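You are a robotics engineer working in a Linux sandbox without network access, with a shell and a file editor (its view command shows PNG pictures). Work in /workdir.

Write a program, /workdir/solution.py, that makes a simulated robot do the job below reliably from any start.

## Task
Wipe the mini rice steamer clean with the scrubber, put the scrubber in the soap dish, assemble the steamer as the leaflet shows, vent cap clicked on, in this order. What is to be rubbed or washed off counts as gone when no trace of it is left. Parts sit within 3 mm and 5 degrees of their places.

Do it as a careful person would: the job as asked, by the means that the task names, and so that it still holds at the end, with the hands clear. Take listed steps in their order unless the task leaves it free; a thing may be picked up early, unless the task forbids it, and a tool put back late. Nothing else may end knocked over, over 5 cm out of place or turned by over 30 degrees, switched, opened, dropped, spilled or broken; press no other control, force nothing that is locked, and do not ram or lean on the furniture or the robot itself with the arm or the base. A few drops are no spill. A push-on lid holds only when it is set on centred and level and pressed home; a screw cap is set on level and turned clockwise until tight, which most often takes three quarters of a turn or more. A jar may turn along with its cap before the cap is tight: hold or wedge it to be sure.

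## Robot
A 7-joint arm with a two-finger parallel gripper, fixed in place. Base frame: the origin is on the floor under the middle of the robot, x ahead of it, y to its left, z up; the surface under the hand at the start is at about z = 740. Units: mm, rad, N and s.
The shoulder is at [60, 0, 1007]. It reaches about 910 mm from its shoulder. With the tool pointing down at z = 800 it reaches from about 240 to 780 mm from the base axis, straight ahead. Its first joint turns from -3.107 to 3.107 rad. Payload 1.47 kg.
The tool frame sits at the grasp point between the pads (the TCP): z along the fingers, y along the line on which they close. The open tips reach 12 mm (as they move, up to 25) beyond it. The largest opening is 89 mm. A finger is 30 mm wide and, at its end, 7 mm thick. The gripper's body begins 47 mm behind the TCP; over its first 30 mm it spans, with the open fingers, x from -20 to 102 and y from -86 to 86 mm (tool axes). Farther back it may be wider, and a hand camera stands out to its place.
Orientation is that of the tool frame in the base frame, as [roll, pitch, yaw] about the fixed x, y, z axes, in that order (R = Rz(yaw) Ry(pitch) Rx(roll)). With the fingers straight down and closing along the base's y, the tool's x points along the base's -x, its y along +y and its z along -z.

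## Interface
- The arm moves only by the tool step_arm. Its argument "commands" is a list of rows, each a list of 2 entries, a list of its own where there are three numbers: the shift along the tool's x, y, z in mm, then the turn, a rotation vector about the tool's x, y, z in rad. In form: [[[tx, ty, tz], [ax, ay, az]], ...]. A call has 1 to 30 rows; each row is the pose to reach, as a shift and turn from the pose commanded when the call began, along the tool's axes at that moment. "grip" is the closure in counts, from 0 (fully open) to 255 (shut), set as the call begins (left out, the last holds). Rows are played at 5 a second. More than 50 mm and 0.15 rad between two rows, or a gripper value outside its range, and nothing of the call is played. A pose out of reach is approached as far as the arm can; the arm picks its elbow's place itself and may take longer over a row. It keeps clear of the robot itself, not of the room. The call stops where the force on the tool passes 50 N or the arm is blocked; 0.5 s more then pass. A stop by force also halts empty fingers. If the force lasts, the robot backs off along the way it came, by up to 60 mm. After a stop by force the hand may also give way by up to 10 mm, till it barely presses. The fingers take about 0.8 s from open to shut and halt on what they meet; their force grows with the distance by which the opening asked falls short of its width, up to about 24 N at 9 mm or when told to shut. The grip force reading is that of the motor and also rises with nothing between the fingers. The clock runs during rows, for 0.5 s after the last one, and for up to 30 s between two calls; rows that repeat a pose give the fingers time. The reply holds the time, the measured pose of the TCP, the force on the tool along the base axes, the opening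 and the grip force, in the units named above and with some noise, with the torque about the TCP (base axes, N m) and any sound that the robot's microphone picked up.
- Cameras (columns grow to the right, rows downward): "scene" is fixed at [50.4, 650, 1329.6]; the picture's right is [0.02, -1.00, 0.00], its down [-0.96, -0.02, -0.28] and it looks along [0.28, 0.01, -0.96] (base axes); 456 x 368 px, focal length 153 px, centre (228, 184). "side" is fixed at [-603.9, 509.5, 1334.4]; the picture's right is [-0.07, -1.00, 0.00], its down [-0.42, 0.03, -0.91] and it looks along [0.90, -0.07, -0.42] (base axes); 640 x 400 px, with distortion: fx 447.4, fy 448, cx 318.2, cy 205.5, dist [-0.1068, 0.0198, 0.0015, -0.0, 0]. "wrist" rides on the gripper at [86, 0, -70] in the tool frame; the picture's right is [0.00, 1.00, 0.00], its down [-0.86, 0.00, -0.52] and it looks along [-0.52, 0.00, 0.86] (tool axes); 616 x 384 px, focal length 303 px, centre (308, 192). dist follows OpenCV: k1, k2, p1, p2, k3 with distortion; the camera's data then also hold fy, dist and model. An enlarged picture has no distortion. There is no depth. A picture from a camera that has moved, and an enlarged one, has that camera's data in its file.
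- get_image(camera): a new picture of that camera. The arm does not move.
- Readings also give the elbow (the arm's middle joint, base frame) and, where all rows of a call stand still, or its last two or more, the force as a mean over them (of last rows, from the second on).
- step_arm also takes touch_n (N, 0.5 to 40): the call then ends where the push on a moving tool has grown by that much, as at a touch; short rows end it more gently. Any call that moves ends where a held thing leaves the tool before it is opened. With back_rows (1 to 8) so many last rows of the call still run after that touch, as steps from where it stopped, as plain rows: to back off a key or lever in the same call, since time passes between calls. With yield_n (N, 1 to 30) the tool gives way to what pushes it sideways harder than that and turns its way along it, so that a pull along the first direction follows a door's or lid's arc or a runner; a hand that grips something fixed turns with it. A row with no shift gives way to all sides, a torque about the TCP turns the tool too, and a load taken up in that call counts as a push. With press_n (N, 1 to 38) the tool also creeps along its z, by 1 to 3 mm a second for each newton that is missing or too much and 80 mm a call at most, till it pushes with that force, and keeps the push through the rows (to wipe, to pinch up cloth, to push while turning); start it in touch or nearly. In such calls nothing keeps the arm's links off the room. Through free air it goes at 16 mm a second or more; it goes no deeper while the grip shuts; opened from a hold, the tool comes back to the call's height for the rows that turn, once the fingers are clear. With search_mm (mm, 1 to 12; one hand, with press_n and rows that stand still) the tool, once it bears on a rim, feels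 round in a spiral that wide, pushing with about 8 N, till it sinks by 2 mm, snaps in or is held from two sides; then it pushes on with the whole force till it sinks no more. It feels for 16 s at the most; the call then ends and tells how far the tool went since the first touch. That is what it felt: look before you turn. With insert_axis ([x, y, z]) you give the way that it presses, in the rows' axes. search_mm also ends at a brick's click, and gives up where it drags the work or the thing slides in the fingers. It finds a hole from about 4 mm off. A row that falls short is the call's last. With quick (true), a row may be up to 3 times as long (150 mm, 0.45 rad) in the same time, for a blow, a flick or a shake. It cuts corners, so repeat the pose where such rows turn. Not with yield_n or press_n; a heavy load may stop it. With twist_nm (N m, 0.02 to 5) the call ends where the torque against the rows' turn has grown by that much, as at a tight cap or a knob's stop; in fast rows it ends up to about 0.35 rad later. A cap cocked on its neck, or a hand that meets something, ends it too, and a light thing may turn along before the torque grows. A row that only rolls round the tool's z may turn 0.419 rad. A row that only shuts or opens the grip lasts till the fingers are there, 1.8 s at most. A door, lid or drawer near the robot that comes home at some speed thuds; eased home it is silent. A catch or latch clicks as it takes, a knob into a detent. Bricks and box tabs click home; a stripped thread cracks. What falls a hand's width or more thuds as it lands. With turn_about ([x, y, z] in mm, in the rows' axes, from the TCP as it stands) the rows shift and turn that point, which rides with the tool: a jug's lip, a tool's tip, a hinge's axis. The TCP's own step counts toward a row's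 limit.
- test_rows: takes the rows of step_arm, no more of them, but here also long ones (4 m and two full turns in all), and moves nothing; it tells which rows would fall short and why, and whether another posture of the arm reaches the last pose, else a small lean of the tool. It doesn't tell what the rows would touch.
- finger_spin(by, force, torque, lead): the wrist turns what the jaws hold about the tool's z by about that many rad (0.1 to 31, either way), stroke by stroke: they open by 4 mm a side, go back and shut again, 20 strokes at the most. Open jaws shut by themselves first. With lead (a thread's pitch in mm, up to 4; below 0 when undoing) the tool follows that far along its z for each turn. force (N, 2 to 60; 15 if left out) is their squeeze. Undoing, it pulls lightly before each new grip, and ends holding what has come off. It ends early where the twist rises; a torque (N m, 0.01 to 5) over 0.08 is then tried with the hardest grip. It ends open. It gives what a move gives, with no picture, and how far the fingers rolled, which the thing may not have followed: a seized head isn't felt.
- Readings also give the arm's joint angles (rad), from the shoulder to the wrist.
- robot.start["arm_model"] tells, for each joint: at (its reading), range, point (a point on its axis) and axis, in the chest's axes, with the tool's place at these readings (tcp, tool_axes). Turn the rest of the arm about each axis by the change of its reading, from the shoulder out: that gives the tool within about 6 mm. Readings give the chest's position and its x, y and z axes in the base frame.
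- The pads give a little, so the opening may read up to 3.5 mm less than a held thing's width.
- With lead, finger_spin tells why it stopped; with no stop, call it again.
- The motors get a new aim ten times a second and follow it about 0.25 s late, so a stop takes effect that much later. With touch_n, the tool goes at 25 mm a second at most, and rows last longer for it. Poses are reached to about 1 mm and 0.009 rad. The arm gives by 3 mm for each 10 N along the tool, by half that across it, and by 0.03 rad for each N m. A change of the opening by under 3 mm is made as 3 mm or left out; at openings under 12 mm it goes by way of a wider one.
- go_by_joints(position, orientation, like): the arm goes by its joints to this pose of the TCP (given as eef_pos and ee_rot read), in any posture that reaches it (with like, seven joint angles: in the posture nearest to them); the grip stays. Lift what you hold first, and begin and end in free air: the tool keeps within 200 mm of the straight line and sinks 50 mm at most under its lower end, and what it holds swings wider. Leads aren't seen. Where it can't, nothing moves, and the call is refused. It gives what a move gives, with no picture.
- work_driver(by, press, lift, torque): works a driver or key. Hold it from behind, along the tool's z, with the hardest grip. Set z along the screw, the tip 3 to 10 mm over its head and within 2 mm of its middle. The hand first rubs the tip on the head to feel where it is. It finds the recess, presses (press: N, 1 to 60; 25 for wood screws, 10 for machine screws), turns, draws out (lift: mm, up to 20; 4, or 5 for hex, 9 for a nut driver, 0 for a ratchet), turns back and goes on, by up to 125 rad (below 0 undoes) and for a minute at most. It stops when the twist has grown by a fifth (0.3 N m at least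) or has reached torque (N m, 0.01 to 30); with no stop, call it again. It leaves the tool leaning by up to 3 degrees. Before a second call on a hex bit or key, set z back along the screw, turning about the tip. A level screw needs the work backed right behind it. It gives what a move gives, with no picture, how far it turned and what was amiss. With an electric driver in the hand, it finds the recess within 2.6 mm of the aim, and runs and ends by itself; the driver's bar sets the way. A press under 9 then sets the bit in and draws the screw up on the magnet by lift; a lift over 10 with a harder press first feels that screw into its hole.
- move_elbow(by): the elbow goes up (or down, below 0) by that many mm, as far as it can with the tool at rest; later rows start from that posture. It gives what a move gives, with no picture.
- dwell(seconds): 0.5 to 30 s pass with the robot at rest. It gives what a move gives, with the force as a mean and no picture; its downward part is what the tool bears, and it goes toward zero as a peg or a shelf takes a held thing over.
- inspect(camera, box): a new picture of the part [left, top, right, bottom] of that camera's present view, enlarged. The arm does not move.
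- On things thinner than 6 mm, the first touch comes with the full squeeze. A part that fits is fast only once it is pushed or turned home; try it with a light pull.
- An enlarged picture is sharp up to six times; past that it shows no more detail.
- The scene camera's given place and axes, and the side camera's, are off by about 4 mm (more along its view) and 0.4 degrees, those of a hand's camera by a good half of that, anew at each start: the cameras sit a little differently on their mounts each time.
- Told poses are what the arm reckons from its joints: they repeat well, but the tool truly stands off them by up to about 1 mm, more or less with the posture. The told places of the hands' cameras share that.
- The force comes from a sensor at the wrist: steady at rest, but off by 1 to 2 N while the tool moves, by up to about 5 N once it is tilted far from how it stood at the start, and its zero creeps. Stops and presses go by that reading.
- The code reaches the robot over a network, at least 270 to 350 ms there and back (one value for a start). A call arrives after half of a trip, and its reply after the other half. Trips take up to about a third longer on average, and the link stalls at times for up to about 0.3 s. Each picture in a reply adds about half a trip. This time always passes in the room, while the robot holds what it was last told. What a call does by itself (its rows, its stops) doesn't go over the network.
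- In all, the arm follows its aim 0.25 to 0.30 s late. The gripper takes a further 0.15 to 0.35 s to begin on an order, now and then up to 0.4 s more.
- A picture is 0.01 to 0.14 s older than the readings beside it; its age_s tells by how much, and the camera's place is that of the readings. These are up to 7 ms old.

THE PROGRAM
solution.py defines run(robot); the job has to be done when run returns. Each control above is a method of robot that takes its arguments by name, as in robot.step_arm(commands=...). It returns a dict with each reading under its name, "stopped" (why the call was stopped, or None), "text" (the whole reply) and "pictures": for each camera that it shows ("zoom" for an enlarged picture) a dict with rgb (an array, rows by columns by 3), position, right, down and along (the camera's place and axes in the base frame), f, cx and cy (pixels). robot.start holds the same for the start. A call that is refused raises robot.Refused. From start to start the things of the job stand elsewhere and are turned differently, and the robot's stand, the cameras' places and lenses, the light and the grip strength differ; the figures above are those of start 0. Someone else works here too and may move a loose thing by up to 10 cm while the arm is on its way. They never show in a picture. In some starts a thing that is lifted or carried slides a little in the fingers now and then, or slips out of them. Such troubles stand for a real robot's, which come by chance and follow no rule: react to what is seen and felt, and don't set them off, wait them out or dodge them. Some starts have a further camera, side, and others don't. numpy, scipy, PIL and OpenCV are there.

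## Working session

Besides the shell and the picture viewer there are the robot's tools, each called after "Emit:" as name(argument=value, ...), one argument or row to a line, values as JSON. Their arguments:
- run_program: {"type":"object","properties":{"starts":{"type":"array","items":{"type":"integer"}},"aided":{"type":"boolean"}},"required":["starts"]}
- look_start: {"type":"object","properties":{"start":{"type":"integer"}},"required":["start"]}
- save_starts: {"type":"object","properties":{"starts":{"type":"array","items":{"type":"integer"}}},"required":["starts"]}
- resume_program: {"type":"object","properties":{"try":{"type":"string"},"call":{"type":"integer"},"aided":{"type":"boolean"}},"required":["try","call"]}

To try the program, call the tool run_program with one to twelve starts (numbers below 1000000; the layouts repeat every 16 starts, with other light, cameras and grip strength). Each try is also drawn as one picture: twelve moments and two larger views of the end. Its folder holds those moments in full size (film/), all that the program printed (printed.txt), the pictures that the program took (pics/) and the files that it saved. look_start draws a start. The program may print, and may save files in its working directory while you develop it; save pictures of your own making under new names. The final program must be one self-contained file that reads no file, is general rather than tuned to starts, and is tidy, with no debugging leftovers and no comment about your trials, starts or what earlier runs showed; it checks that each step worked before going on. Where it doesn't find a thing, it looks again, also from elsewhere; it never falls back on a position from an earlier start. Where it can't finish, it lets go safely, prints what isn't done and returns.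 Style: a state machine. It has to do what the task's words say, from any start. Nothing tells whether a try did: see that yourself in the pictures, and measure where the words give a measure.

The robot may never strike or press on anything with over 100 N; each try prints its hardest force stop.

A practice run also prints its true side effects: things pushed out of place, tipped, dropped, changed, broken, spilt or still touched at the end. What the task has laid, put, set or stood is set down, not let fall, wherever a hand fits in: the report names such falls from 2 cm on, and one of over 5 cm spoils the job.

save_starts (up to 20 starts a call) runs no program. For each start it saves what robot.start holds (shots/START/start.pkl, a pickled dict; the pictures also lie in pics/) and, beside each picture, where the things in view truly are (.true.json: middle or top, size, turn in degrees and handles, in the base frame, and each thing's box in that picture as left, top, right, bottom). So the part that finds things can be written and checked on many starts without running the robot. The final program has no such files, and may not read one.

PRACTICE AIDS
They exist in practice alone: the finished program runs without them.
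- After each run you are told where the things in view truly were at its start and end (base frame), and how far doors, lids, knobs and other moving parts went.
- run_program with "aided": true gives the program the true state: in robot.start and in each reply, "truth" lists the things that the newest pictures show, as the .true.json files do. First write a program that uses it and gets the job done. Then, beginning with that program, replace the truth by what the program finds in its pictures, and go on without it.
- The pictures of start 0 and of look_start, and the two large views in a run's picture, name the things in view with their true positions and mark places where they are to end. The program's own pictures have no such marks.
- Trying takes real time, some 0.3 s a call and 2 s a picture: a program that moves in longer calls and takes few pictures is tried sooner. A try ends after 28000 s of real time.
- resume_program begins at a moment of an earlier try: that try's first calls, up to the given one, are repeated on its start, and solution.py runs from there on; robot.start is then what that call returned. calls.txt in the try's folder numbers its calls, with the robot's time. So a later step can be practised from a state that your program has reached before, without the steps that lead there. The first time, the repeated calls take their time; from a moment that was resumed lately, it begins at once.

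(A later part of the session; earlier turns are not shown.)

```bash
cd /workdir && f(){ grep -v "dwell\|inspect\|get_image" | sed 's/M \[[^]]*\] //; s/q \[[^]]*\]//' | cut -c1-165; }; echo 61; awk '/== place scrubber/{f=1} /== pick pot/{f=0} f' runs/037_start61/log.txt | grep "^==\|^FIT\|^##\|^>>" | cut -c1-175 | head -12; echo; awk '/== place sealing ring/{f=1} /== pick lid/{f=0} f' runs/037_start61/log.txt | f | head -24; echo 65; grep -B3 -A22 "STOP.*left the tool" runs/037_start65/log.txt | f;  echo 66; grep -A14 "== pick valve" runs/037_start66/log.txt | grep FIT | cut -c1-175
```

```text
61
== place scrubber call 85
FIT 018_measure_base_dish 0.58 n79 [316.5 214.4 750.2] y155.6 t0.0 d [-1.  -1.4 -0.1] [ 0.  0. -0.] T [316.0, 214.0, 744.0] y156.0 tNone zNone
FIT 019_measure_held_scrubber 0.80 n89 [316.2 217.9 845.9] y-144.7 t0.4 d [-1.7 -0.1  1.8] [0.1 0.7 0. ] T [317.0, 217.0, 848.0] y-10.0 t0 z[782.0, 913.0]
FIT 020_measure_held_scrubber 0.80 n89 [316.2 217.9 845.9] y-144.7 t0.4 d [-1.7 -0.1  1.8] [0.1 0.7 0. ] T [317.0, 217.0, 848.0] y-10.0 t0 z[782.0, 913.0]
FIT 021_measure_held_scrubber 0.80 n89 [316.8 213.7 829.2] y-144.7 t0.5 d [ 0.2 -0.  -0.1] [0.1 0.  0. ] T [317.0, 213.0, 830.0] y-10.0 t0 z[765.0, 896.0]
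FIT 022_measure_held_scrubber 0.80 n89 [316.8 213.7 829.2] y-144.7 t0.5 d [ 0.2 -0.  -0.1] [0.1 0.  0. ] T [317.0, 213.0, 830.0] y-10.0 t0 z[765.0, 896.0]
FIT 023_measure_base_dish 0.52 n88 [316.4 214.3 750. ] y155.6 t0.0 d [-0.2 -0.1 -0.1] [ 0.  0. -0.] T [316.0, 214.0, 744.0] y156.0 tNone zNone
FIT 024_measure_held_scrubber 0.89 n66 [316.8 214.  808.5] y-144.6 t0.8 d [ 0.7 -0.1 -0.7] [ 0.  -0.4 -0. ] T [317.0, 214.0, 809.0] y-10.0 t1 z[744.0, 875.0]
## scrubber short by -3.9
== check scrubber call 102
FIT 025_check_scrubber 0.99 n88 [317.  214.5 809.4] y-144.4 t0.1 d [ 0.6  0.2 -3.1] [ 0.  -0.1 -0. ] T [317.0, 215.0, 809.0] y-10.0 t0 z[744.0, 874.0]
## scrubber away 0.7,-3.1 [-0.6 -0.5  0.9] [ 0.   0.1 -0. ] 0.99

== place sealing ring call 221
  222 434s move_elbow {'by': 150} [677.5, 67.0, 960.9] F [0.0, -0.8, -0.8] gap 10.4 gf 27.9   out of reach, approached as far as the arm can: row 1
  223 435s step_arm {'commands': 9} [612.3, 172.1, 959.9] F [0.0, -0.9, -0.4] gap 0.0 gf 23.0  STOP stopped in row 5: the held thing left the tool; the commanded pos
!! Trouble('stopped in row 5: the held thing left the tool; the commanded pose is now the measured one')
>> place (sealing ring): stopped in row 5: the held thing left the tool; the commanded pose is now the measured one
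== recover sealing ring call 223
  225 439s step_arm {'commands': 4, 'grip': 190} [611.9, 172.0, 960.1] F [-0.2, -0.9, -0.2] gap 22.9 gf 0.0   
== choose sealing ring call 225
== search sealing ring call 225
  226 442s step_arm {'commands': 4, 'grip': 0} [611.9, 172.0, 960.1] F [-0.3, -0.7, -0.2] gap 88.7 gf 0.1   
  227 444s step_arm {'commands': 8} [559.7, 230.2, 1057.6] F [-0.1, -0.7, -0.1] gap 88.7 gf 0.0   
== choose sealing ring call 229
== pick sealing ring call 229
  230 450s step_arm {'commands': 4, 'grip': 168} [559.6, 230.2, 1057.6] F [0.0, -0.8, 0.1] gap 30.4 gf 0.0   
  231 453s step_arm {'commands': 9} [639.9, 211.5, 950.7] F [0.3, -0.5, -0.1] gap 30.4 gf 0.0   
  232 454s step_arm {'commands': 4} [639.9, 210.4, 877.8] F [0.0, -0.9, 0.1] gap 30.4 gf 0.0   
FIT 059_pick_ring 1.00 n200 [660.4 133.  752.1] y0.0 t0.0 d [-0.4 -0.8 -1. ] [0. 0. 0.] T [660.0, 133.0, 752.0] y-176.0 t0 z[744.0, 760.0]
  235 458s step_arm {'commands': 3} [640.0, 210.8, 796.4] F [-0.3, -1.4, -0.5] gap 30.4 gf 0.0   
FIT 060_pick_ring 1.00 n120 [660.3 132.7 751.4] y0.0 t0.0 d [-0.1 -0.3 -0.7] [0. 0. 0.] T [660.0, 133.0, 752.0] y-176.0 t0 z[744.0, 760.0]
FIT 061_pick_ring 1.00 n320 [660.4 132.8 751.8] y0.0 t0.0 d [0.1 0.1 0.5] [0. 0. 0.] T [660.0, 133.0, 752.0] y-176.0 t0 z[744.0, 760.0]
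  238 462s step_arm {'commands': 5, 'touch_n': 5} [639.7, 210.2, 777.1] F [0.4, -0.7, -0.2] gap 30.4 gf 0.0   
  239 464s step_arm {'commands': 4, 'grip': 255} [639.7, 210.1, 777.4] F [-0.5, -0.5, 0.2] gap 10.4 gf 27.9   
  240 466s step_arm {'commands': 4} [639.2, 210.2, 807.9] F [0.3, -0.7, -1.0] gap 10.4 gf 27.8   
FIT 062_measure_held_ring 1.00 n72 [660.9 132.9 781.4] y-0.1 t0.3 d [1.  0.3 0.7] [0.2 0.1 0.1] T [661.0, 133.0, 782.0] y-175.0 t0 z[774.0, 790.0]
65
FIT 099_measure_held_paddle 0.97 n40 [ 511.5 -338.   780.3] y-7.8 t89.4 d [ 0.3 -0.5 -0.8] [-0.1  0.6 -0.3] T [512.0, -338.0, 780.0] y75.0 t90 z[774.0, 787.0]
  381 735s step_arm {'commands': 10} [525.9, -337.6, 919.4] F [0.0, 0.0, -0.8] gap 0.0 gf 19.9  STOP stopped in row 7: the held thing left the tool; the commanded po
!! Trouble('stopped in row 7: the held thing left the tool; the commanded pose is now the measured one')
>> pick (paddle): stopped in row 7: the held thing left the tool; the commanded pose is now the measured one
== recover paddle call 381
  383 738s step_arm {'commands': 4, 'grip': 170} [525.8, -337.1, 919.3] F [0.1, 0.1, -0.1] gap 30.0 gf 0.0   
  384 740s step_arm {'commands': 4} [525.4, -338.0, 993.8] F [0.4, -0.1, -0.4] gap 30.0 gf 0.1   
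== choose paddle call 384
== search paddle call 384
  385 743s step_arm {'commands': 4, 'grip': 0} [525.6, -337.9, 993.8] F [0.2, -0.1, -0.3] gap 88.8 gf 0.0   
  386 747s step_arm {'commands': 15} [404.7, -314.7, 1052.0] F [-0.3, 0.0, 0.1] gap 88.8 gf 0.1   
== choose paddle call 388
== pick paddle call 388
  389 770s step_arm {'commands': 4, 'grip': 147} [404.9, -314.8, 1051.9] F [-0.2, 0.0, -0.2] gap 37.5 gf 0.1   
  390 777s step_arm {'commands': 30} [555.9, -335.9, 997.1] F [0.1, -0.1, -0.1] gap 37.5 gf 0.2   
  391 778s step_arm {'commands': 2} [565.6, -336.6, 992.6] F [0.4, 0.1, -0.5] gap 37.5 gf 0.0   
  392 780s step_arm {'commands': 6} [566.2, -336.4, 876.3] F [0.1, 0.2, -0.2] gap 37.5 gf 0.1   
FIT 100_pick_paddle 0.89 n79 [ 552.1 -337.4  752.4] y4.9 t90.0 d [ 1.   0.3 -3. ] [-0.  -0.   0.2] T [552.0, -338.0, 754.0] y1.0 t85 z[740.0, 767.0]
  395 784s step_arm {'commands': 3} [567.5, -335.9, 794.1] F [0.5, 0.1, -0.4] gap 37.5 gf 0.1   
66
FIT 059_pick_valve 0.07 n163 [405.3 408.1 746.2] y0.0 t0.0 d [ 6.6  3.8 -0.3] [0. 0. 0.] T [398.0, 395.0, 754.0] y90.0 t0 z[744.0, 765.0]
FIT 060_fit_tipped_valve 1.00 n163 [399.2 396.3 756.7] y-0.0 t2.6 d [0.5 0.  2.2] [ 4.4 -2.2 -0. ] T [398.0, 395.0, 754.0] y90.0 t0 z[744.0, 765.0]
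FIT 061_pick_valve 1.00 n163 [399.1 396.  756.4] y0.0 t1.6 d [-0.1 -0.3 -0.4] [ 0.8 -0.5  0. ] T [398.0, 395.0, 754.0] y90.0 t0 z[744.0, 765.0]
FIT 062_pick_valve 1.00 n163 [398.6 395.7 755.5] y0.0 t1.7 d [-0.5 -0.3 -0.9] [-0.1  0.1  0. ] T [398.0, 395.0, 754.0] y90.0 t0 z[744.0, 765.0]
FIT 063_pick_valve 1.00 n326 [398.8 395.8 755.7] y0.0 t1.3 d [0.2 0.1 0.2] [ 0.3 -0.2  0. ] T [398.0, 395.0, 754.0] y90.0 t0 z[744.0, 765.0]
```

```bash
cd /workdir && ls && cat mk.sh && wc -l src/*.py && ./mk.sh final && wc -l solution.py && awk 'length>110 {print FILENAME": "FNR": "length}' solution.py
```

```text
__pycache__
dev
log.txt
mk.sh
pics
runs
shots
solution.py
src
start0
v
#!/bin/bash
cd /workdir
if [ "$1" = final ]; then cat src/*.py | grep -v "^ *debug" > solution.py; else cat src/*.py dev/logged.py dev/hooks.py $@ > solution.py; fi
python -m py_compile solution.py && python -m pyflakes solution.py 2>/dev/null | grep -v -i "redefin\|imported but" ; true
  137 src/10_geometry.py
  238 src/20_shapes.py
  341 src/30_vision.py
  253 src/40_arm.py
  236 src/50_plan.py
  577 src/60_job.py
 1782 total
1779 solution.py
solution.py: 1393: 112
```

```bash
cd /workdir && cat src/60_job.py
```

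```text
# ---------------------------------------------------------------------------------------
# The job, as a state machine
# ---------------------------------------------------------------------------------------

class State(enum.Enum):
    """Each state is carried out by the Job's method of that name, which gives the next one."""
    SURVEY = 'survey'
    CHOOSE = 'choose'
    SEARCH = 'search'
    RELOCATE = 'relocate'
    PICK = 'pick'
    WIPE = 'wipe'
    SET_DOWN = 'set_down'
    PLACE = 'place'
    PUSH = 'push'
    CHECK = 'check'
    STRAIGHTEN = 'straighten'
    RECOVER = 'recover'
    GIVE_UP = 'give_up'
    DONE = 'done'


SHAPES = [STEAMER, LID, POT, BASKET, RING, DISH, SCRUBBER, PADDLE, HOLDER, CUP, CAP, VALVE]
STRAIGHT_DOWN = 0.54  # the lean of the hand at which its camera looks straight down
MOST_SETBACKS = 16    # for each part
COLLISION = 9         # counts as so many setbacks
# What is tried, one after another, for a part that does not go into its place
NUDGES = [(0, 0, 0), (0, 0, 0), (1.5, 0, 0), (-1.5, 0, 0), (0, 1.5, 0), (0, -1.5, 0)]


def tray_points(picture, chain, z):
    """The middle between the two trays and the middle of each, as a fixed camera shows them."""
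    view = View(picture, camera_pose(picture))
    grid = np.meshgrid(np.arange(-150, 900, 8), np.arange(-900, 900, 8), [z])
    points = np.stack(grid, axis=-1).reshape(-1, 3)
    reach = np.linalg.norm((points - chain.shoulder)[:, :2], axis=1)
    points = points[view.shows(points) & (reach > 200) & (reach < 900)]
    red, _, blue = view.sample(view.project(points)[0][None])[0].T
    points = points[blue > 1.5 * red + 5]
    if len(points) < 200:
        return [chain.shoulder * [1, 1, 0] + 500 * level(azimuth) + UP * z for azimuth in (0.4, 1.1, -0.3)]
    axes = np.linalg.svd(points - points.mean(axis=0), full_matrices=False)[2]
    points = points @ axes.T
    side = points[:, 0] > np.percentile(points[:, 0], (2, 98)).mean()
    ends = [np.percentile(tray, (3, 97), axis=0).mean(axis=0) @ axes
            for tray in (points[side], points[~side])]
    return [(ends[0] + ends[1]) / 2, *ends]


def stains(view, plate):
    """The points of the plate, in its own frame, that are redder than the metal."""
    grid = np.stack(np.meshgrid(*[np.arange(-60, 61.0)] * 2, [0]), axis=-1)[:, :, 0]
    radii = np.linalg.norm(grid, axis=2, keepdims=True)
    points = apply(plate, grid * np.minimum(1, (PLATE_RADIUS - 3) / np.maximum(radii, 1)))
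    rgb = cv2.blur(view.sample(view.project(points)[0]), (3, 3))
    redness = np.log((rgb[..., 0] + 5) / (rgb[..., 2] + 5))
    debug_plate(view, rgb, redness - median_filter(redness, 21))
    stained = (redness > np.median(redness) + 0.2) | (redness > median_filter(redness, 21) + 0.04)
    stained &= radii[..., 0] < PLATE_RADIUS - 3
    stained &= rgb[..., 0] > 0.93 * median_filter(rgb[..., 0], 9)  # not the dark groove in the plate
    return grid[stained][view.shows(points[stained], 5)]


def strokes(spots):
    """A path for the scrubber over spots of the plate. It goes to and fro along y, the way
    in which the pads hold it most firmly, and advances slowly along x."""
    middle = (spots.max(axis=0) + spots.min(axis=0)) / 2
    half_x, half_y, _ = np.maximum(np.ptp(spots, axis=0) / 2 - [10, 5, 0], [2, 13, 0])
    share = np.linspace(0, 1, 30 * max(3, int(half_x * half_y / 200)))
    path = middle + np.c_[half_x * (2 * share - 1),
                          half_y * np.sin(share * len(share) * 9 / half_y), 0 * share]
    return path * np.minimum(1, 38 / np.maximum(np.linalg.norm(path, axis=1, keepdims=True), 1))


class Job:
    def __init__(self, robot):
        self.robot, self.arm = robot, Arm(robot)
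        self.camera, self.world = Camera(robot, self.arm), World(self.arm.chain)
        self.lookouts = tray_points(robot.start['pictures']['scene'], self.arm.chain, self.world.table_z)
        self.part = None         # the part that is being dealt with
        self.held = None         # its pose in the tool's frame, while it is in the hand
        self.taken = None        # the same, as it was at first
        self.origin = None       # its pose before it was picked up
        self.pauses = []         # the free places for a change of grip, where it needs one
        self.last_seen = {}      # where the things that have gone missing were
        self.in_doubt = None     # the steamer or the dish, where it may have been moved
        self.straightenings = 8  # that are left for a leaning part
        self.stain = None        # the points of the plate that were dirty at first
        self.rounds = 0          # of rubbing
        self.clean = False
        self.setbacks, self.misses = collections.Counter(), collections.Counter()

    def run(self):
        state = State.SURVEY
        while state is not State.DONE:
            try:
                state = getattr(self, state.value)()
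            except (Trouble, self.robot.Refused) as trouble:
                print(f'{state.value} ({self.part.shape.name if self.part else "start"}): {trouble}')
                self.setbacks[self.part] += COLLISION if self.arm.has_collided() else 1
                state = State.RECOVER
            if state is not State.DONE and self.setbacks[self.part] > MOST_SETBACKS:
                state = State.GIVE_UP

    # ----- getting about

    def way_up(self, tool):
        """Poses from a given one to one from which the hand and its load pass over everything.
        While they rise, they draw in toward the robot only as far as the reach demands."""
        chain, points, lifted = self.arm.chain, hand(round(self.arm.gap)).points, backed
        if self.held is not None:
            points, lifted = np.vstack([points, apply(self.held, self.part.shape.points)]), raised
        height = self.world.top() + 35 - apply(tool, points)[:, 2].min()
        way, count = [tool], int(np.ceil(height / 20))
        for _ in range(count):
            way.append(chain.drawn_in(lifted(way[-1], height / count), 0.02, 40))
        end = way[-1][:3, 3]
        perch = shifted(way[-1], level(chain.azimuth(end)) * min(0, 620 - chain.radius(end)))
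        perch = chain.drawn_in(perch, 0.15, 300)
        return way + line(way[-1], perch, 30) * bool(distance(way[-1], perch) > 3)

    def rise(self):
        way = self.way_up(self.arm.tool)
        if distance(way[0], way[-1]) > 5:
            self.arm.follow(way[1:])

    def go_to(self, tool):
        if np.linalg.norm((tool - self.arm.tool)[:2, 3]) > 30 or angle_between(tool, self.arm.tool) > 0.25:
            self.rise()
            *way, perch = self.way_up(tool)
            self.arm.swing_to(perch)
            if way:
                self.arm.follow(line(self.arm.tool, way.pop(), 35) + way[::-1])
        if distance(self.arm.tool, tool) > 2 or angle_between(tool, self.arm.tool) > 0.01:
            self.arm.move(tool)

    def go_look(self, point, away, ways):
        """Points the camera at a point in the first of the ways (yaw, lean) that is in reach."""
        for turn, lean in ways:
            tool = self.camera.aim(point, away, self.arm.chain.azimuth(point) + turn, lean)
            if self.arm.chain.posture(tool, 0.08) is not None:
                self.go_to(tool)
                return True
        return False

    # ----- finding things

    def look_for(self, shapes, points, tipped=False):
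        """Looks down on one point after another till the shapes have been found."""
        for point in points:
            missing = [shape for shape in shapes if shape not in self.world.poses]
            if missing and self.go_look(point, 420, [(0, STRAIGHT_DOWN), (0, 0.27), (0, 0)]):
                view = self.camera.wide(self.world.others(), balance=True)
                for shape in missing:
                    z = self.world.table_z + 2 * (shape not in (STEAMER, DISH))  # parts may be on a tray
                    fits = [found for found in detect(shape, view, z, tipped)
                            if found.good(0.9) or self.world.clearance(shape, found.pose) > -4]
                    if fits:
                        self.world.poses[shape] = max(fits, key=lambda found: found.share).pose
                        view.screens.append((shape, self.world.poses[shape]))
        return all(shape in self.world.poses for shape in shapes)

    def further_lookouts(self):
        outward = level(self.arm.chain.azimuth(self.lookouts[0]))
        return [point + outward * by for by in (-130, 130) for point in self.lookouts]

    def calibrate(self):
        """Looks at the steamer from several sides, to place both it and the camera."""
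        guess, views = self.world.poses.pop(STEAMER), []
        for way in (-1.57, STRAIGHT_DOWN), (-1.75, 0), (1.75, 0), (0, STRAIGHT_DOWN):
            if self.go_look(apply(guess, UP * DECK_Z), 230, [way]):
                views.append(self.camera.wide())
        if len(views) > 2:
            guess = fit_resting(STEAMER, guess, views[-1], 8).pose
            found = self.camera.calibrate(STEAMER, guess, views)
            if found.good(0.8):
                self.world.poses[STEAMER], self.world.table_z = found.pose, found.pose[2, 3]
                return
        raise Trouble('the steamer does not show clearly')

    def lose(self, shape, why):
        self.last_seen[shape] = apply(self.world.poses.pop(shape), shape.middle)
        raise Trouble(f'the {shape.name} {why}')

    def find_tipped(self, guess, view):
        """Ends a step whose part is not as it was thought to be: it stands askew, or is gone."""
        shape = self.part.shape
        z = apply(guess, shape.points)[:, 2].min()
        found = fit_tipped(shape, guess, view, z if z > self.world.table_z + 20 else self.world.table_z + 2, 16)
        if not found.good(0.8) or np.linalg.norm(tipping(found.pose)) < 0.03:
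            self.lose(shape, 'is no longer where it was')
        self.world.poses[shape] = found.pose
        raise Trouble('it stands askew')

    def give_back(self, why):
        self.pauses = [(0, self.origin)]
        raise Trouble(why)

    def picture_of(self, shape, where, margin):
        screens = self.world.others(shape)
        if self.held is not None and shape is not self.part.shape:
            screens.append((self.part.shape, self.arm.tool @ self.held))
        return self.camera.close_up(apply(where, shape.points), margin, screens)

    def measure_held(self):
        """Finds how the part sits in the fingers now, and tells how far it has slid."""
        self.arm.rest()
        if not self.grips():
            raise Trouble('it has slipped out of the fingers')
        part, tool = self.part, self.arm.tool
        pinch = np.array([0, 0, fingertip(self.arm.gap) - part.depth])
        guess, pads = tool @ self.held, tool @ pose(pinch)
        view = self.picture_of(part.shape, guess, 15 + 100 * part.sag)
        found = None
        for reach, pitches in (14, [0]), (24, np.arange(-5, 6) * 0.06):
            guesses = [pads @ pose(turn=(sag, pitch, 0)) @ inverse(pads) @ guess
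                       for sag in np.arange(-part.sag, part.sag + 0.01, 0.05) for pitch in pitches]
            guesses = [guess] + scan(part.shape, guesses, view, reach, tool[:3, [0, 2]].T)[:3]
            other = best_fit(part.shape, guesses, view, (4, 0.5, 4, part.sag / 2 + 0.015, 0.03, 0.015), pads)
            if found is None or other.good(found.share + 0.12, 15):
                found = other
            if found.good(0.8, 15):
                break
        if not found.good(0.5, 15):
            self.give_back('it does not show clearly in the hand')
        self.held = inverse(tool) @ found.pose
        if (apply(self.held @ inverse(self.taken), pinch) - pinch)[2] > 13:
            self.give_back('it has slid too far')
        slid = apply(found.pose, part.shape.points) - apply(guess, part.shape.points)
        return np.linalg.norm(slid, axis=1).max()

    def measure_base(self, shape, spread):
        """Finds again the thing that is to take the part."""
        guess = self.world.poses[shape]
        found = fit(shape, guess, [self.picture_of(shape, guess, 10)],
                    (spread, spread, 0.4, 0, 0, spread / 100 if shape.symmetry else 0), 2 * spread)
        if found.good(0.5):
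            self.world.update(shape, found.pose)
        elif found.count > 15 and found.share < 0.35:
            self.in_doubt = root_of(shape)
            raise Trouble(f'the {shape.name} is no longer where it was')

    # ----- handling

    def grips(self):
        return abs(self.arm.gap - self.part.width) < 6

    def lower(self, goal, force):
        """Lowers the held part till it touches; tells how far over the goal that is."""
        self.arm.slide(raised(goal, -6) @ inverse(self.held), 3, touch_n=force)
        if not self.grips():
            raise Trouble('it has slipped out of the fingers')
        return (self.arm.tool @ self.held - goal)[2, 3]

    def let_go(self):
        arm, part = self.arm, self.part
        self.world.poses[part.shape] = arm.tool @ self.held
        dip = abs(arm.tool[2, 1]) * part.spare / 2  # of the lower finger as it opens
        if part.drop and dip > 2:
            arm.move(raised(arm.tool, dip))
        self.held = None
        arm.set_gap(part.width + part.spare)

    def carry_on(self):
        """The state that comes next for the part in the hand."""
        if self.pauses or self.in_doubt:
            return State.SET_DOWN
        return State.WIPE if self.part.shape is SCRUBBER and not self.clean else State.PLACE

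    def nearest_seat(self):
        part, world = self.part, self.world
        return min((world.poses[part.base] @ seat for seat in world.seats(part)),
                   key=lambda seat: angle_between(seat, world.poses[part.shape]))

    # ----- the states

    def survey(self):
        """Finds the steamer, calibrates the camera on it, and finds the other things."""
        if not self.look_for([STEAMER], self.lookouts + self.further_lookouts()):
            raise Trouble('the steamer is not to be seen')
        self.calibrate()
        self.look_for(SHAPES, self.lookouts + self.further_lookouts())
        self.world.note_area()
        return State.CHOOSE

    def choose(self):
        """Turns to the first part that is not in its place yet."""
        to_do = [part for part in PARTS if part not in self.world.placed]
        if not to_do:
            self.rise()
            print('The steamer is clean and assembled.')
            return State.DONE
        self.part = to_do[0]
        if self.part.shape not in self.world.poses or self.part.base not in self.world.poses:
            return State.SEARCH
        return State.RELOCATE if self.in_doubt else State.PICK

    def search(self):
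        """Looks for a missing thing where it was last seen, and then all over the table."""
        wanted = [shape for shape in (self.part.shape, self.part.base) if shape not in self.world.poses]
        points = [self.last_seen[shape] for shape in wanted if shape in self.last_seen]
        aside = 50 * level(2.4 * self.setbacks[self.part])
        self.arm.set_gap(Arm.OPEN)
        points += [point + aside for point in self.lookouts + self.further_lookouts()]
        if not self.look_for(wanted, points, tipped=self.setbacks[self.part] > 1):
            raise Trouble('not to be seen')
        return State.CHOOSE

    def relocate(self):
        """Finds the steamer, with all that sits on it, or the dish near where it was."""
        root = self.in_doubt
        whole, guess = self.world.assembly(root), self.world.poses[root]
        self.arm.set_gap(Arm.OPEN)
        for way in (0, STRAIGHT_DOWN), (-1.2, 0.27), (1.2, 0.27), (0, 0):
            if self.go_look(apply(guess, UP * whole.height), 330, [way]):
                view = self.camera.wide()
                fits = [fit_resting(whole, where, view, 16) for where in scan(
                    whole, [turned(whole, guess, UP * yaw) for yaw in (0, 0.4, -0.4)], view, 110)]
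                found = max(fits, key=lambda found: found.share)
                on_table = raised(found.pose, (guess - found.pose)[2, 3])
                found = fit(whole, on_table, [view], (2, 2, 0, 0, 0, 0.02), 2)
                if found.good(0.7):
                    self.world.update(root, found.pose)
                    self.in_doubt = None
                    return State.CHOOSE
        raise Trouble(f'the {root.name} is not to be seen')

    def pick(self):
        """Measures the part twice on the way down, takes it, and sees that it is held."""
        part, arm, world = self.part, self.arm, self.world
        shape, where = part.shape, world.poses[part.shape]
        tool, self.pauses = world.plan(part)
        if tool is None:
            self.lose(shape, 'cannot be taken where it is')
        grasp = inverse(where) @ tool
        fingertips_z = apply(tool, hand(round(part.opening)).points)[:, 2].min()
        over = apply(where, shape.points)[:, 2].max() + 12 - fingertips_z

        arm.set_gap(part.opening)
        self.go_to(backed(tool, 100))
        far = self.picture_of(shape, where, 20)
        tips, turns = min(np.linalg.norm(tipping(where)), 0.03), bool(shape.symmetry)
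        first = fit(shape, where, [far], (6, 6, 2.5, tips, tips, 0.1 * turns), 6)
        if not first.good(0.6):
            self.find_tipped(where, far)
        arm.move(backed(first.pose @ grasp, over))
        near = self.picture_of(shape, first.pose, 10)
        spread = (2, 2, 1.5, tips, tips, 0.03 * turns)
        second = fit(shape, first.pose, [near], spread, 3)
        if not second.good(0.55):
            self.find_tipped(first.pose, near)
        if distance(first.pose, second.pose) < 3:
            second = fit(shape, second.pose, [far, near], spread, 1.5)
        world.poses[shape] = where = second.pose
        on_table = apply(where, shape.points)[:, 2].min() < world.table_z + 12
        if on_table:
            self.origin = where
            if tilt_of(where) < 0.02:
                world.vacated[shape] = where[:3, 3]

        tool = where @ grasp
        arm.align(backed(tool, over))
        if not arm.slide(tool, 4, touch_n=5):
            if distance(arm.tool, tool) > 3:
                world.shunned.append(tool)
                self.lose(shape, 'is in the way of the fingers')
            arm.move(backed(arm.tool, 1.5))
        arm.set_gap(0)
        if not self.grips():
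            world.shunned.append(tool)
            self.lose(shape, 'is not between the fingers')
        if part.clicks and not on_table and arm.has_clicked():  # it has gone home after all
            arm.set_gap(part.opening)
            world.placed.append(part)
            return State.CHOOSE
        self.held = self.taken = inverse(arm.tool) @ world.poses.pop(shape)
        arm.move(raised(arm.tool, 30), 10)
        self.measure_held()
        self.rise()
        return self.carry_on()

    def wipe(self):
        """One look at the plate, and one round of rubbing unless it has come clean."""
        steamer = self.world.poses[STEAMER]
        yaw = self.arm.chain.azimuth(steamer[:3, 3])
        plate = upright(apply(steamer, UP * PLATE_Z), yaw)
        self.go_to(tool_pose(apply(plate, (-85, 80, 310)), yaw, lean_toward(yaw, 0.18)))
        self.measure_base(STEAMER, 2.5)
        plate[:3, 3] = apply(self.world.poses[STEAMER], UP * PLATE_Z)
        spots = stains(self.camera.close_up(apply(plate, circle(PLATE_RADIUS, 0)), 8,
                                            [(SCRUBBER, self.arm.tool @ self.held)]), plate)
        if self.rounds >= 2 and len(spots) < 4:
            self.clean = True
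            return self.carry_on()
        if self.rounds >= 4 + self.setbacks[self.part]:
            raise Trouble('the stain does not come off')
        if self.stain is None:
            self.stain = spots if len(spots) > 50 else circle(PLATE_RADIUS, 0)
        path = strokes(np.vstack([self.stain, spots]))

        def hand_at(point):
            tool = tool_pose((0, 0, 0), yaw)
            tool = pose(turn=swing((tool @ self.held)[:3, 2], UP)) @ tool
            return shifted(tool, apply(plate, point) - (tool @ self.held)[:3, 3])

        self.go_to(raised(hand_at(path[0]), 100))
        self.measure_held()
        self.arm.move(raised(hand_at(path[0]), 100))
        self.arm.slide(raised(hand_at(path[0]), 12), 5, touch_n=6)
        if abs(self.lower(hand_at(path[0]) @ self.held, 3)) > 10:
            raise Trouble('it does not reach the plate')
        for first in range(0, len(path), 30):
            height = (self.arm.tool - hand_at(path[0]))[2, 3]
            if not self.arm.play([raised(hand_at(point), height) for point in path[first:first + 30]],
                                 press_n=6):
                raise Trouble('it is caught on something')
        self.rounds += 1
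        self.arm.move(raised(self.arm.tool, 25), 10)
        return State.WIPE

    def set_down(self):
        """Sets the part down on the table, to take it again in another way or later."""
        cost, goal = self.world.best_pause(self.part, self.held, self.pauses)
        if cost == np.inf:
            goal = self.origin
        self.go_to(raised(goal, 50) @ inverse(self.held))
        leeway = 35
        with contextlib.suppress(Trouble):  # where it does not show, the touch alone has to do
            self.measure_held()
            leeway = 12
        if self.lower(goal, 3) > leeway:
            raise Trouble('something is in the way')
        self.let_go()
        self.world.poses[self.part.shape] = goal
        self.setbacks[self.part] += 1
        return State.CHOOSE

    def place(self):
        """Lines the part up over its place, lowers it by touch, and lets go once it is in."""
        part, arm, world = self.part, self.arm, self.world
        cost, seat = world.best_seat(part, self.held)
        if cost == np.inf:
            self.give_back('its place is out of reach with this grip')

        def over_seat(height):
            return raised(world.poses[part.base] @ seat, height) @ inverse(self.held)

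        hover = part.hover
        while hover > part.entry + 10 and arm.chain.posture(over_seat(hover), 0.04) is None:
            hover -= 4
        self.go_to(over_seat(hover))
        self.measure_base(part.base, 2.5)
        self.measure_held()
        for _ in range(3):
            arm.move(over_seat(part.entry + 6), 10)
            if self.measure_held() < 2.5:
                break
        self.measure_base(part.base, 0.7)
        aside = apply(upright((0, 0, 0), lean_and_yaw(arm.tool)[1]), NUDGES[self.misses[part] % len(NUDGES)])
        aside -= part.creep * (world.poses[part.base] @ seat)[:3, 1]
        arm.align(shifted(over_seat(part.entry + 6), aside))
        arm.sounds.clear()
        goal = shifted(world.poses[part.base] @ seat, aside)
        short = self.lower(goal, 4)
        if short < -3.5:  # it has been pushed up between the pads
            self.measure_held()
            short = (arm.tool @ self.held - goal)[2, 3]
            if short > 2:
                short = self.lower(goal, 4)
        debug(f'short by {short:.1f}')
        if not -4.5 < short < part.drop + 4:
            self.misses[part] += 1
            self.in_doubt = None if self.misses[part] % 4 else root_of(part.base)
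            raise Trouble('it does not go into its place')
        self.let_go()
        return State.PUSH if part.clicks else State.STRAIGHTEN if part.leans else State.CHECK

    def push(self):
        """Presses on the part with shut fingers, ever harder, till it is heard to snap home."""
        part, arm = self.part, self.arm
        top = apply(self.world.poses[part.shape], UP * part.shape.height)
        tool = tool_pose(top + UP * fingertip(0), lean_and_yaw(arm.tool)[1])
        arm.move(raised(arm.tool, 28))
        arm.set_gap(12)
        for force in (12, 20, 28, 36):
            arm.move(raised(tool, 8))
            arm.align(raised(tool, 8))
            arm.slide(raised(tool, -5), 2, touch_n=3)
            arm.play([arm.tool] * 8, press_n=force)
            arm.move(raised(tool, 30))  # it may snap only as the push eases
            if arm.has_clicked():
                self.world.placed.append(part)
                return State.CHOOSE
        raise Trouble('it does not click')

    def check(self):
        """Sees whether the part that was let go sits in its place."""
        part, world, shape, seat = self.part, self.world, self.part.shape, self.nearest_seat()
        leans = (0, 0.035, -0.035, 0.07, -0.07) if part.leans else (0,)
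        guesses = [seat @ pose(turn=(0, lean, 0)) for lean in leans]
        spread = (2, 2, 2, 0.03, 0.03, 0.03 * bool(shape.symmetry))
        self.arm.move(backed(self.arm.tool, 55))
        found = best_fit(shape, guesses, self.picture_of(shape, seat, 15), spread)
        for turn in 0, 1.2, -1.2:
            if not found.good() and self.go_look(apply(seat, shape.middle), 270, [(turn, 0.27), (turn, 0)]):
                found = best_fit(shape, guesses, self.picture_of(shape, seat, 15), spread)
        if not found.good():
            self.lose(shape, 'is not to be seen in its place')
        away = apply(found.pose, shape.middle) - apply(seat, shape.middle)
        aside = np.linalg.norm(away[:2])
        debug(f'away {aside:.1f},{away[2]:.1f}', (inverse(world.poses[part.base]) @ found.pose)[:3, 3].round(1), np.degrees(turn_of(inverse(seat) @ found.pose)).round(1), round(found.share, 2))
        world.poses[shape] = found.pose
        if part.leans and 1.8 < aside < 8 and self.straightenings > 0:
            return State.STRAIGHTEN
        if aside > part.play or abs(away[2]) > 3 or angle_between(seat, found.pose) > 0.085:
            raise Trouble('it does not sit right')
        world.poses[shape] = shifted(seat, away)
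        world.placed.append(part)
        return State.CHOOSE

    def straighten(self):
        """Shuts the pads on the flat sides of a part that leans in its place."""
        arm, shape, seat, gap = self.arm, self.part.shape, self.nearest_seat(), 40
        top = apply(seat, UP * (shape.height - 10))
        tools = [tool_pose(top, yaw_of(seat) + side * PI / 2) for side in (1, -1)]
        cost, tool = cheapest([(self.world.cost(tool, gap, 50, shape), tool) for tool in tools])
        self.straightenings = self.straightenings - 1 if cost < np.inf else 0
        if cost == np.inf:
            return State.CHECK
        self.go_to(raised(tool, 50))
        arm.set_gap(gap)
        if not arm.slide(tool, 4, touch_n=4):
            raise Trouble('it is in the way of the fingers')
        arm.rest()
        arm.align(tool)
        arm.set_gap(0)
        arm.set_gap(arm.gap + 3.3)  # it comes to rest while it cannot yet tip
        arm.set_gap(gap)
        return State.CHECK

    def recover(self):
        """Goes on with a part that is still held; otherwise frees the hand and starts the step anew."""
        arm, part, world = self.arm, self.part, self.world
        arm.rest()
        if self.held is not None and self.grips():
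            return self.carry_on()
        lost, self.held = self.held, None
        if part is not None:
            arm.set_gap(max(arm.gap, part.width + part.spare))
        if lost is not None:
            where = arm.tool @ lost
            self.last_seen[part.shape] = np.r_[where[:2, 3], world.table_z]
            to_seat = (world.poses[part.base] @ part.seat - where)[:3, 3]
            if np.linalg.norm(to_seat[:2]) < 15 and self.carry_on() is State.PLACE:  # it may be in place
                world.poses[part.shape] = raised(where, to_seat[2])
                if not part.clicks:
                    return State.CHECK
        self.rise()
        return State.SURVEY if world.area is None else State.CHOOSE

    def give_up(self):
        """Puts back what is in the hand, and draws the hand clear."""
        with contextlib.suppress(Trouble, self.robot.Refused):
            if self.held is not None and self.grips():
                self.go_to(raised(self.origin, 100) @ inverse(self.held))
                self.lower(raised(self.origin, -10), 3)
        with contextlib.suppress(Trouble, self.robot.Refused):
            self.arm.set_gap(self.arm.gap + 12)
            self.held = None
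            self.rise()
        left = [f'placing the {part.shape.name}' for part in PARTS if part not in self.world.placed]
        print('Not done:', ', '.join(['wiping the steamer'] * (not self.clean) + left))
        return State.DONE


def run(robot):
    Job(robot).run()
```

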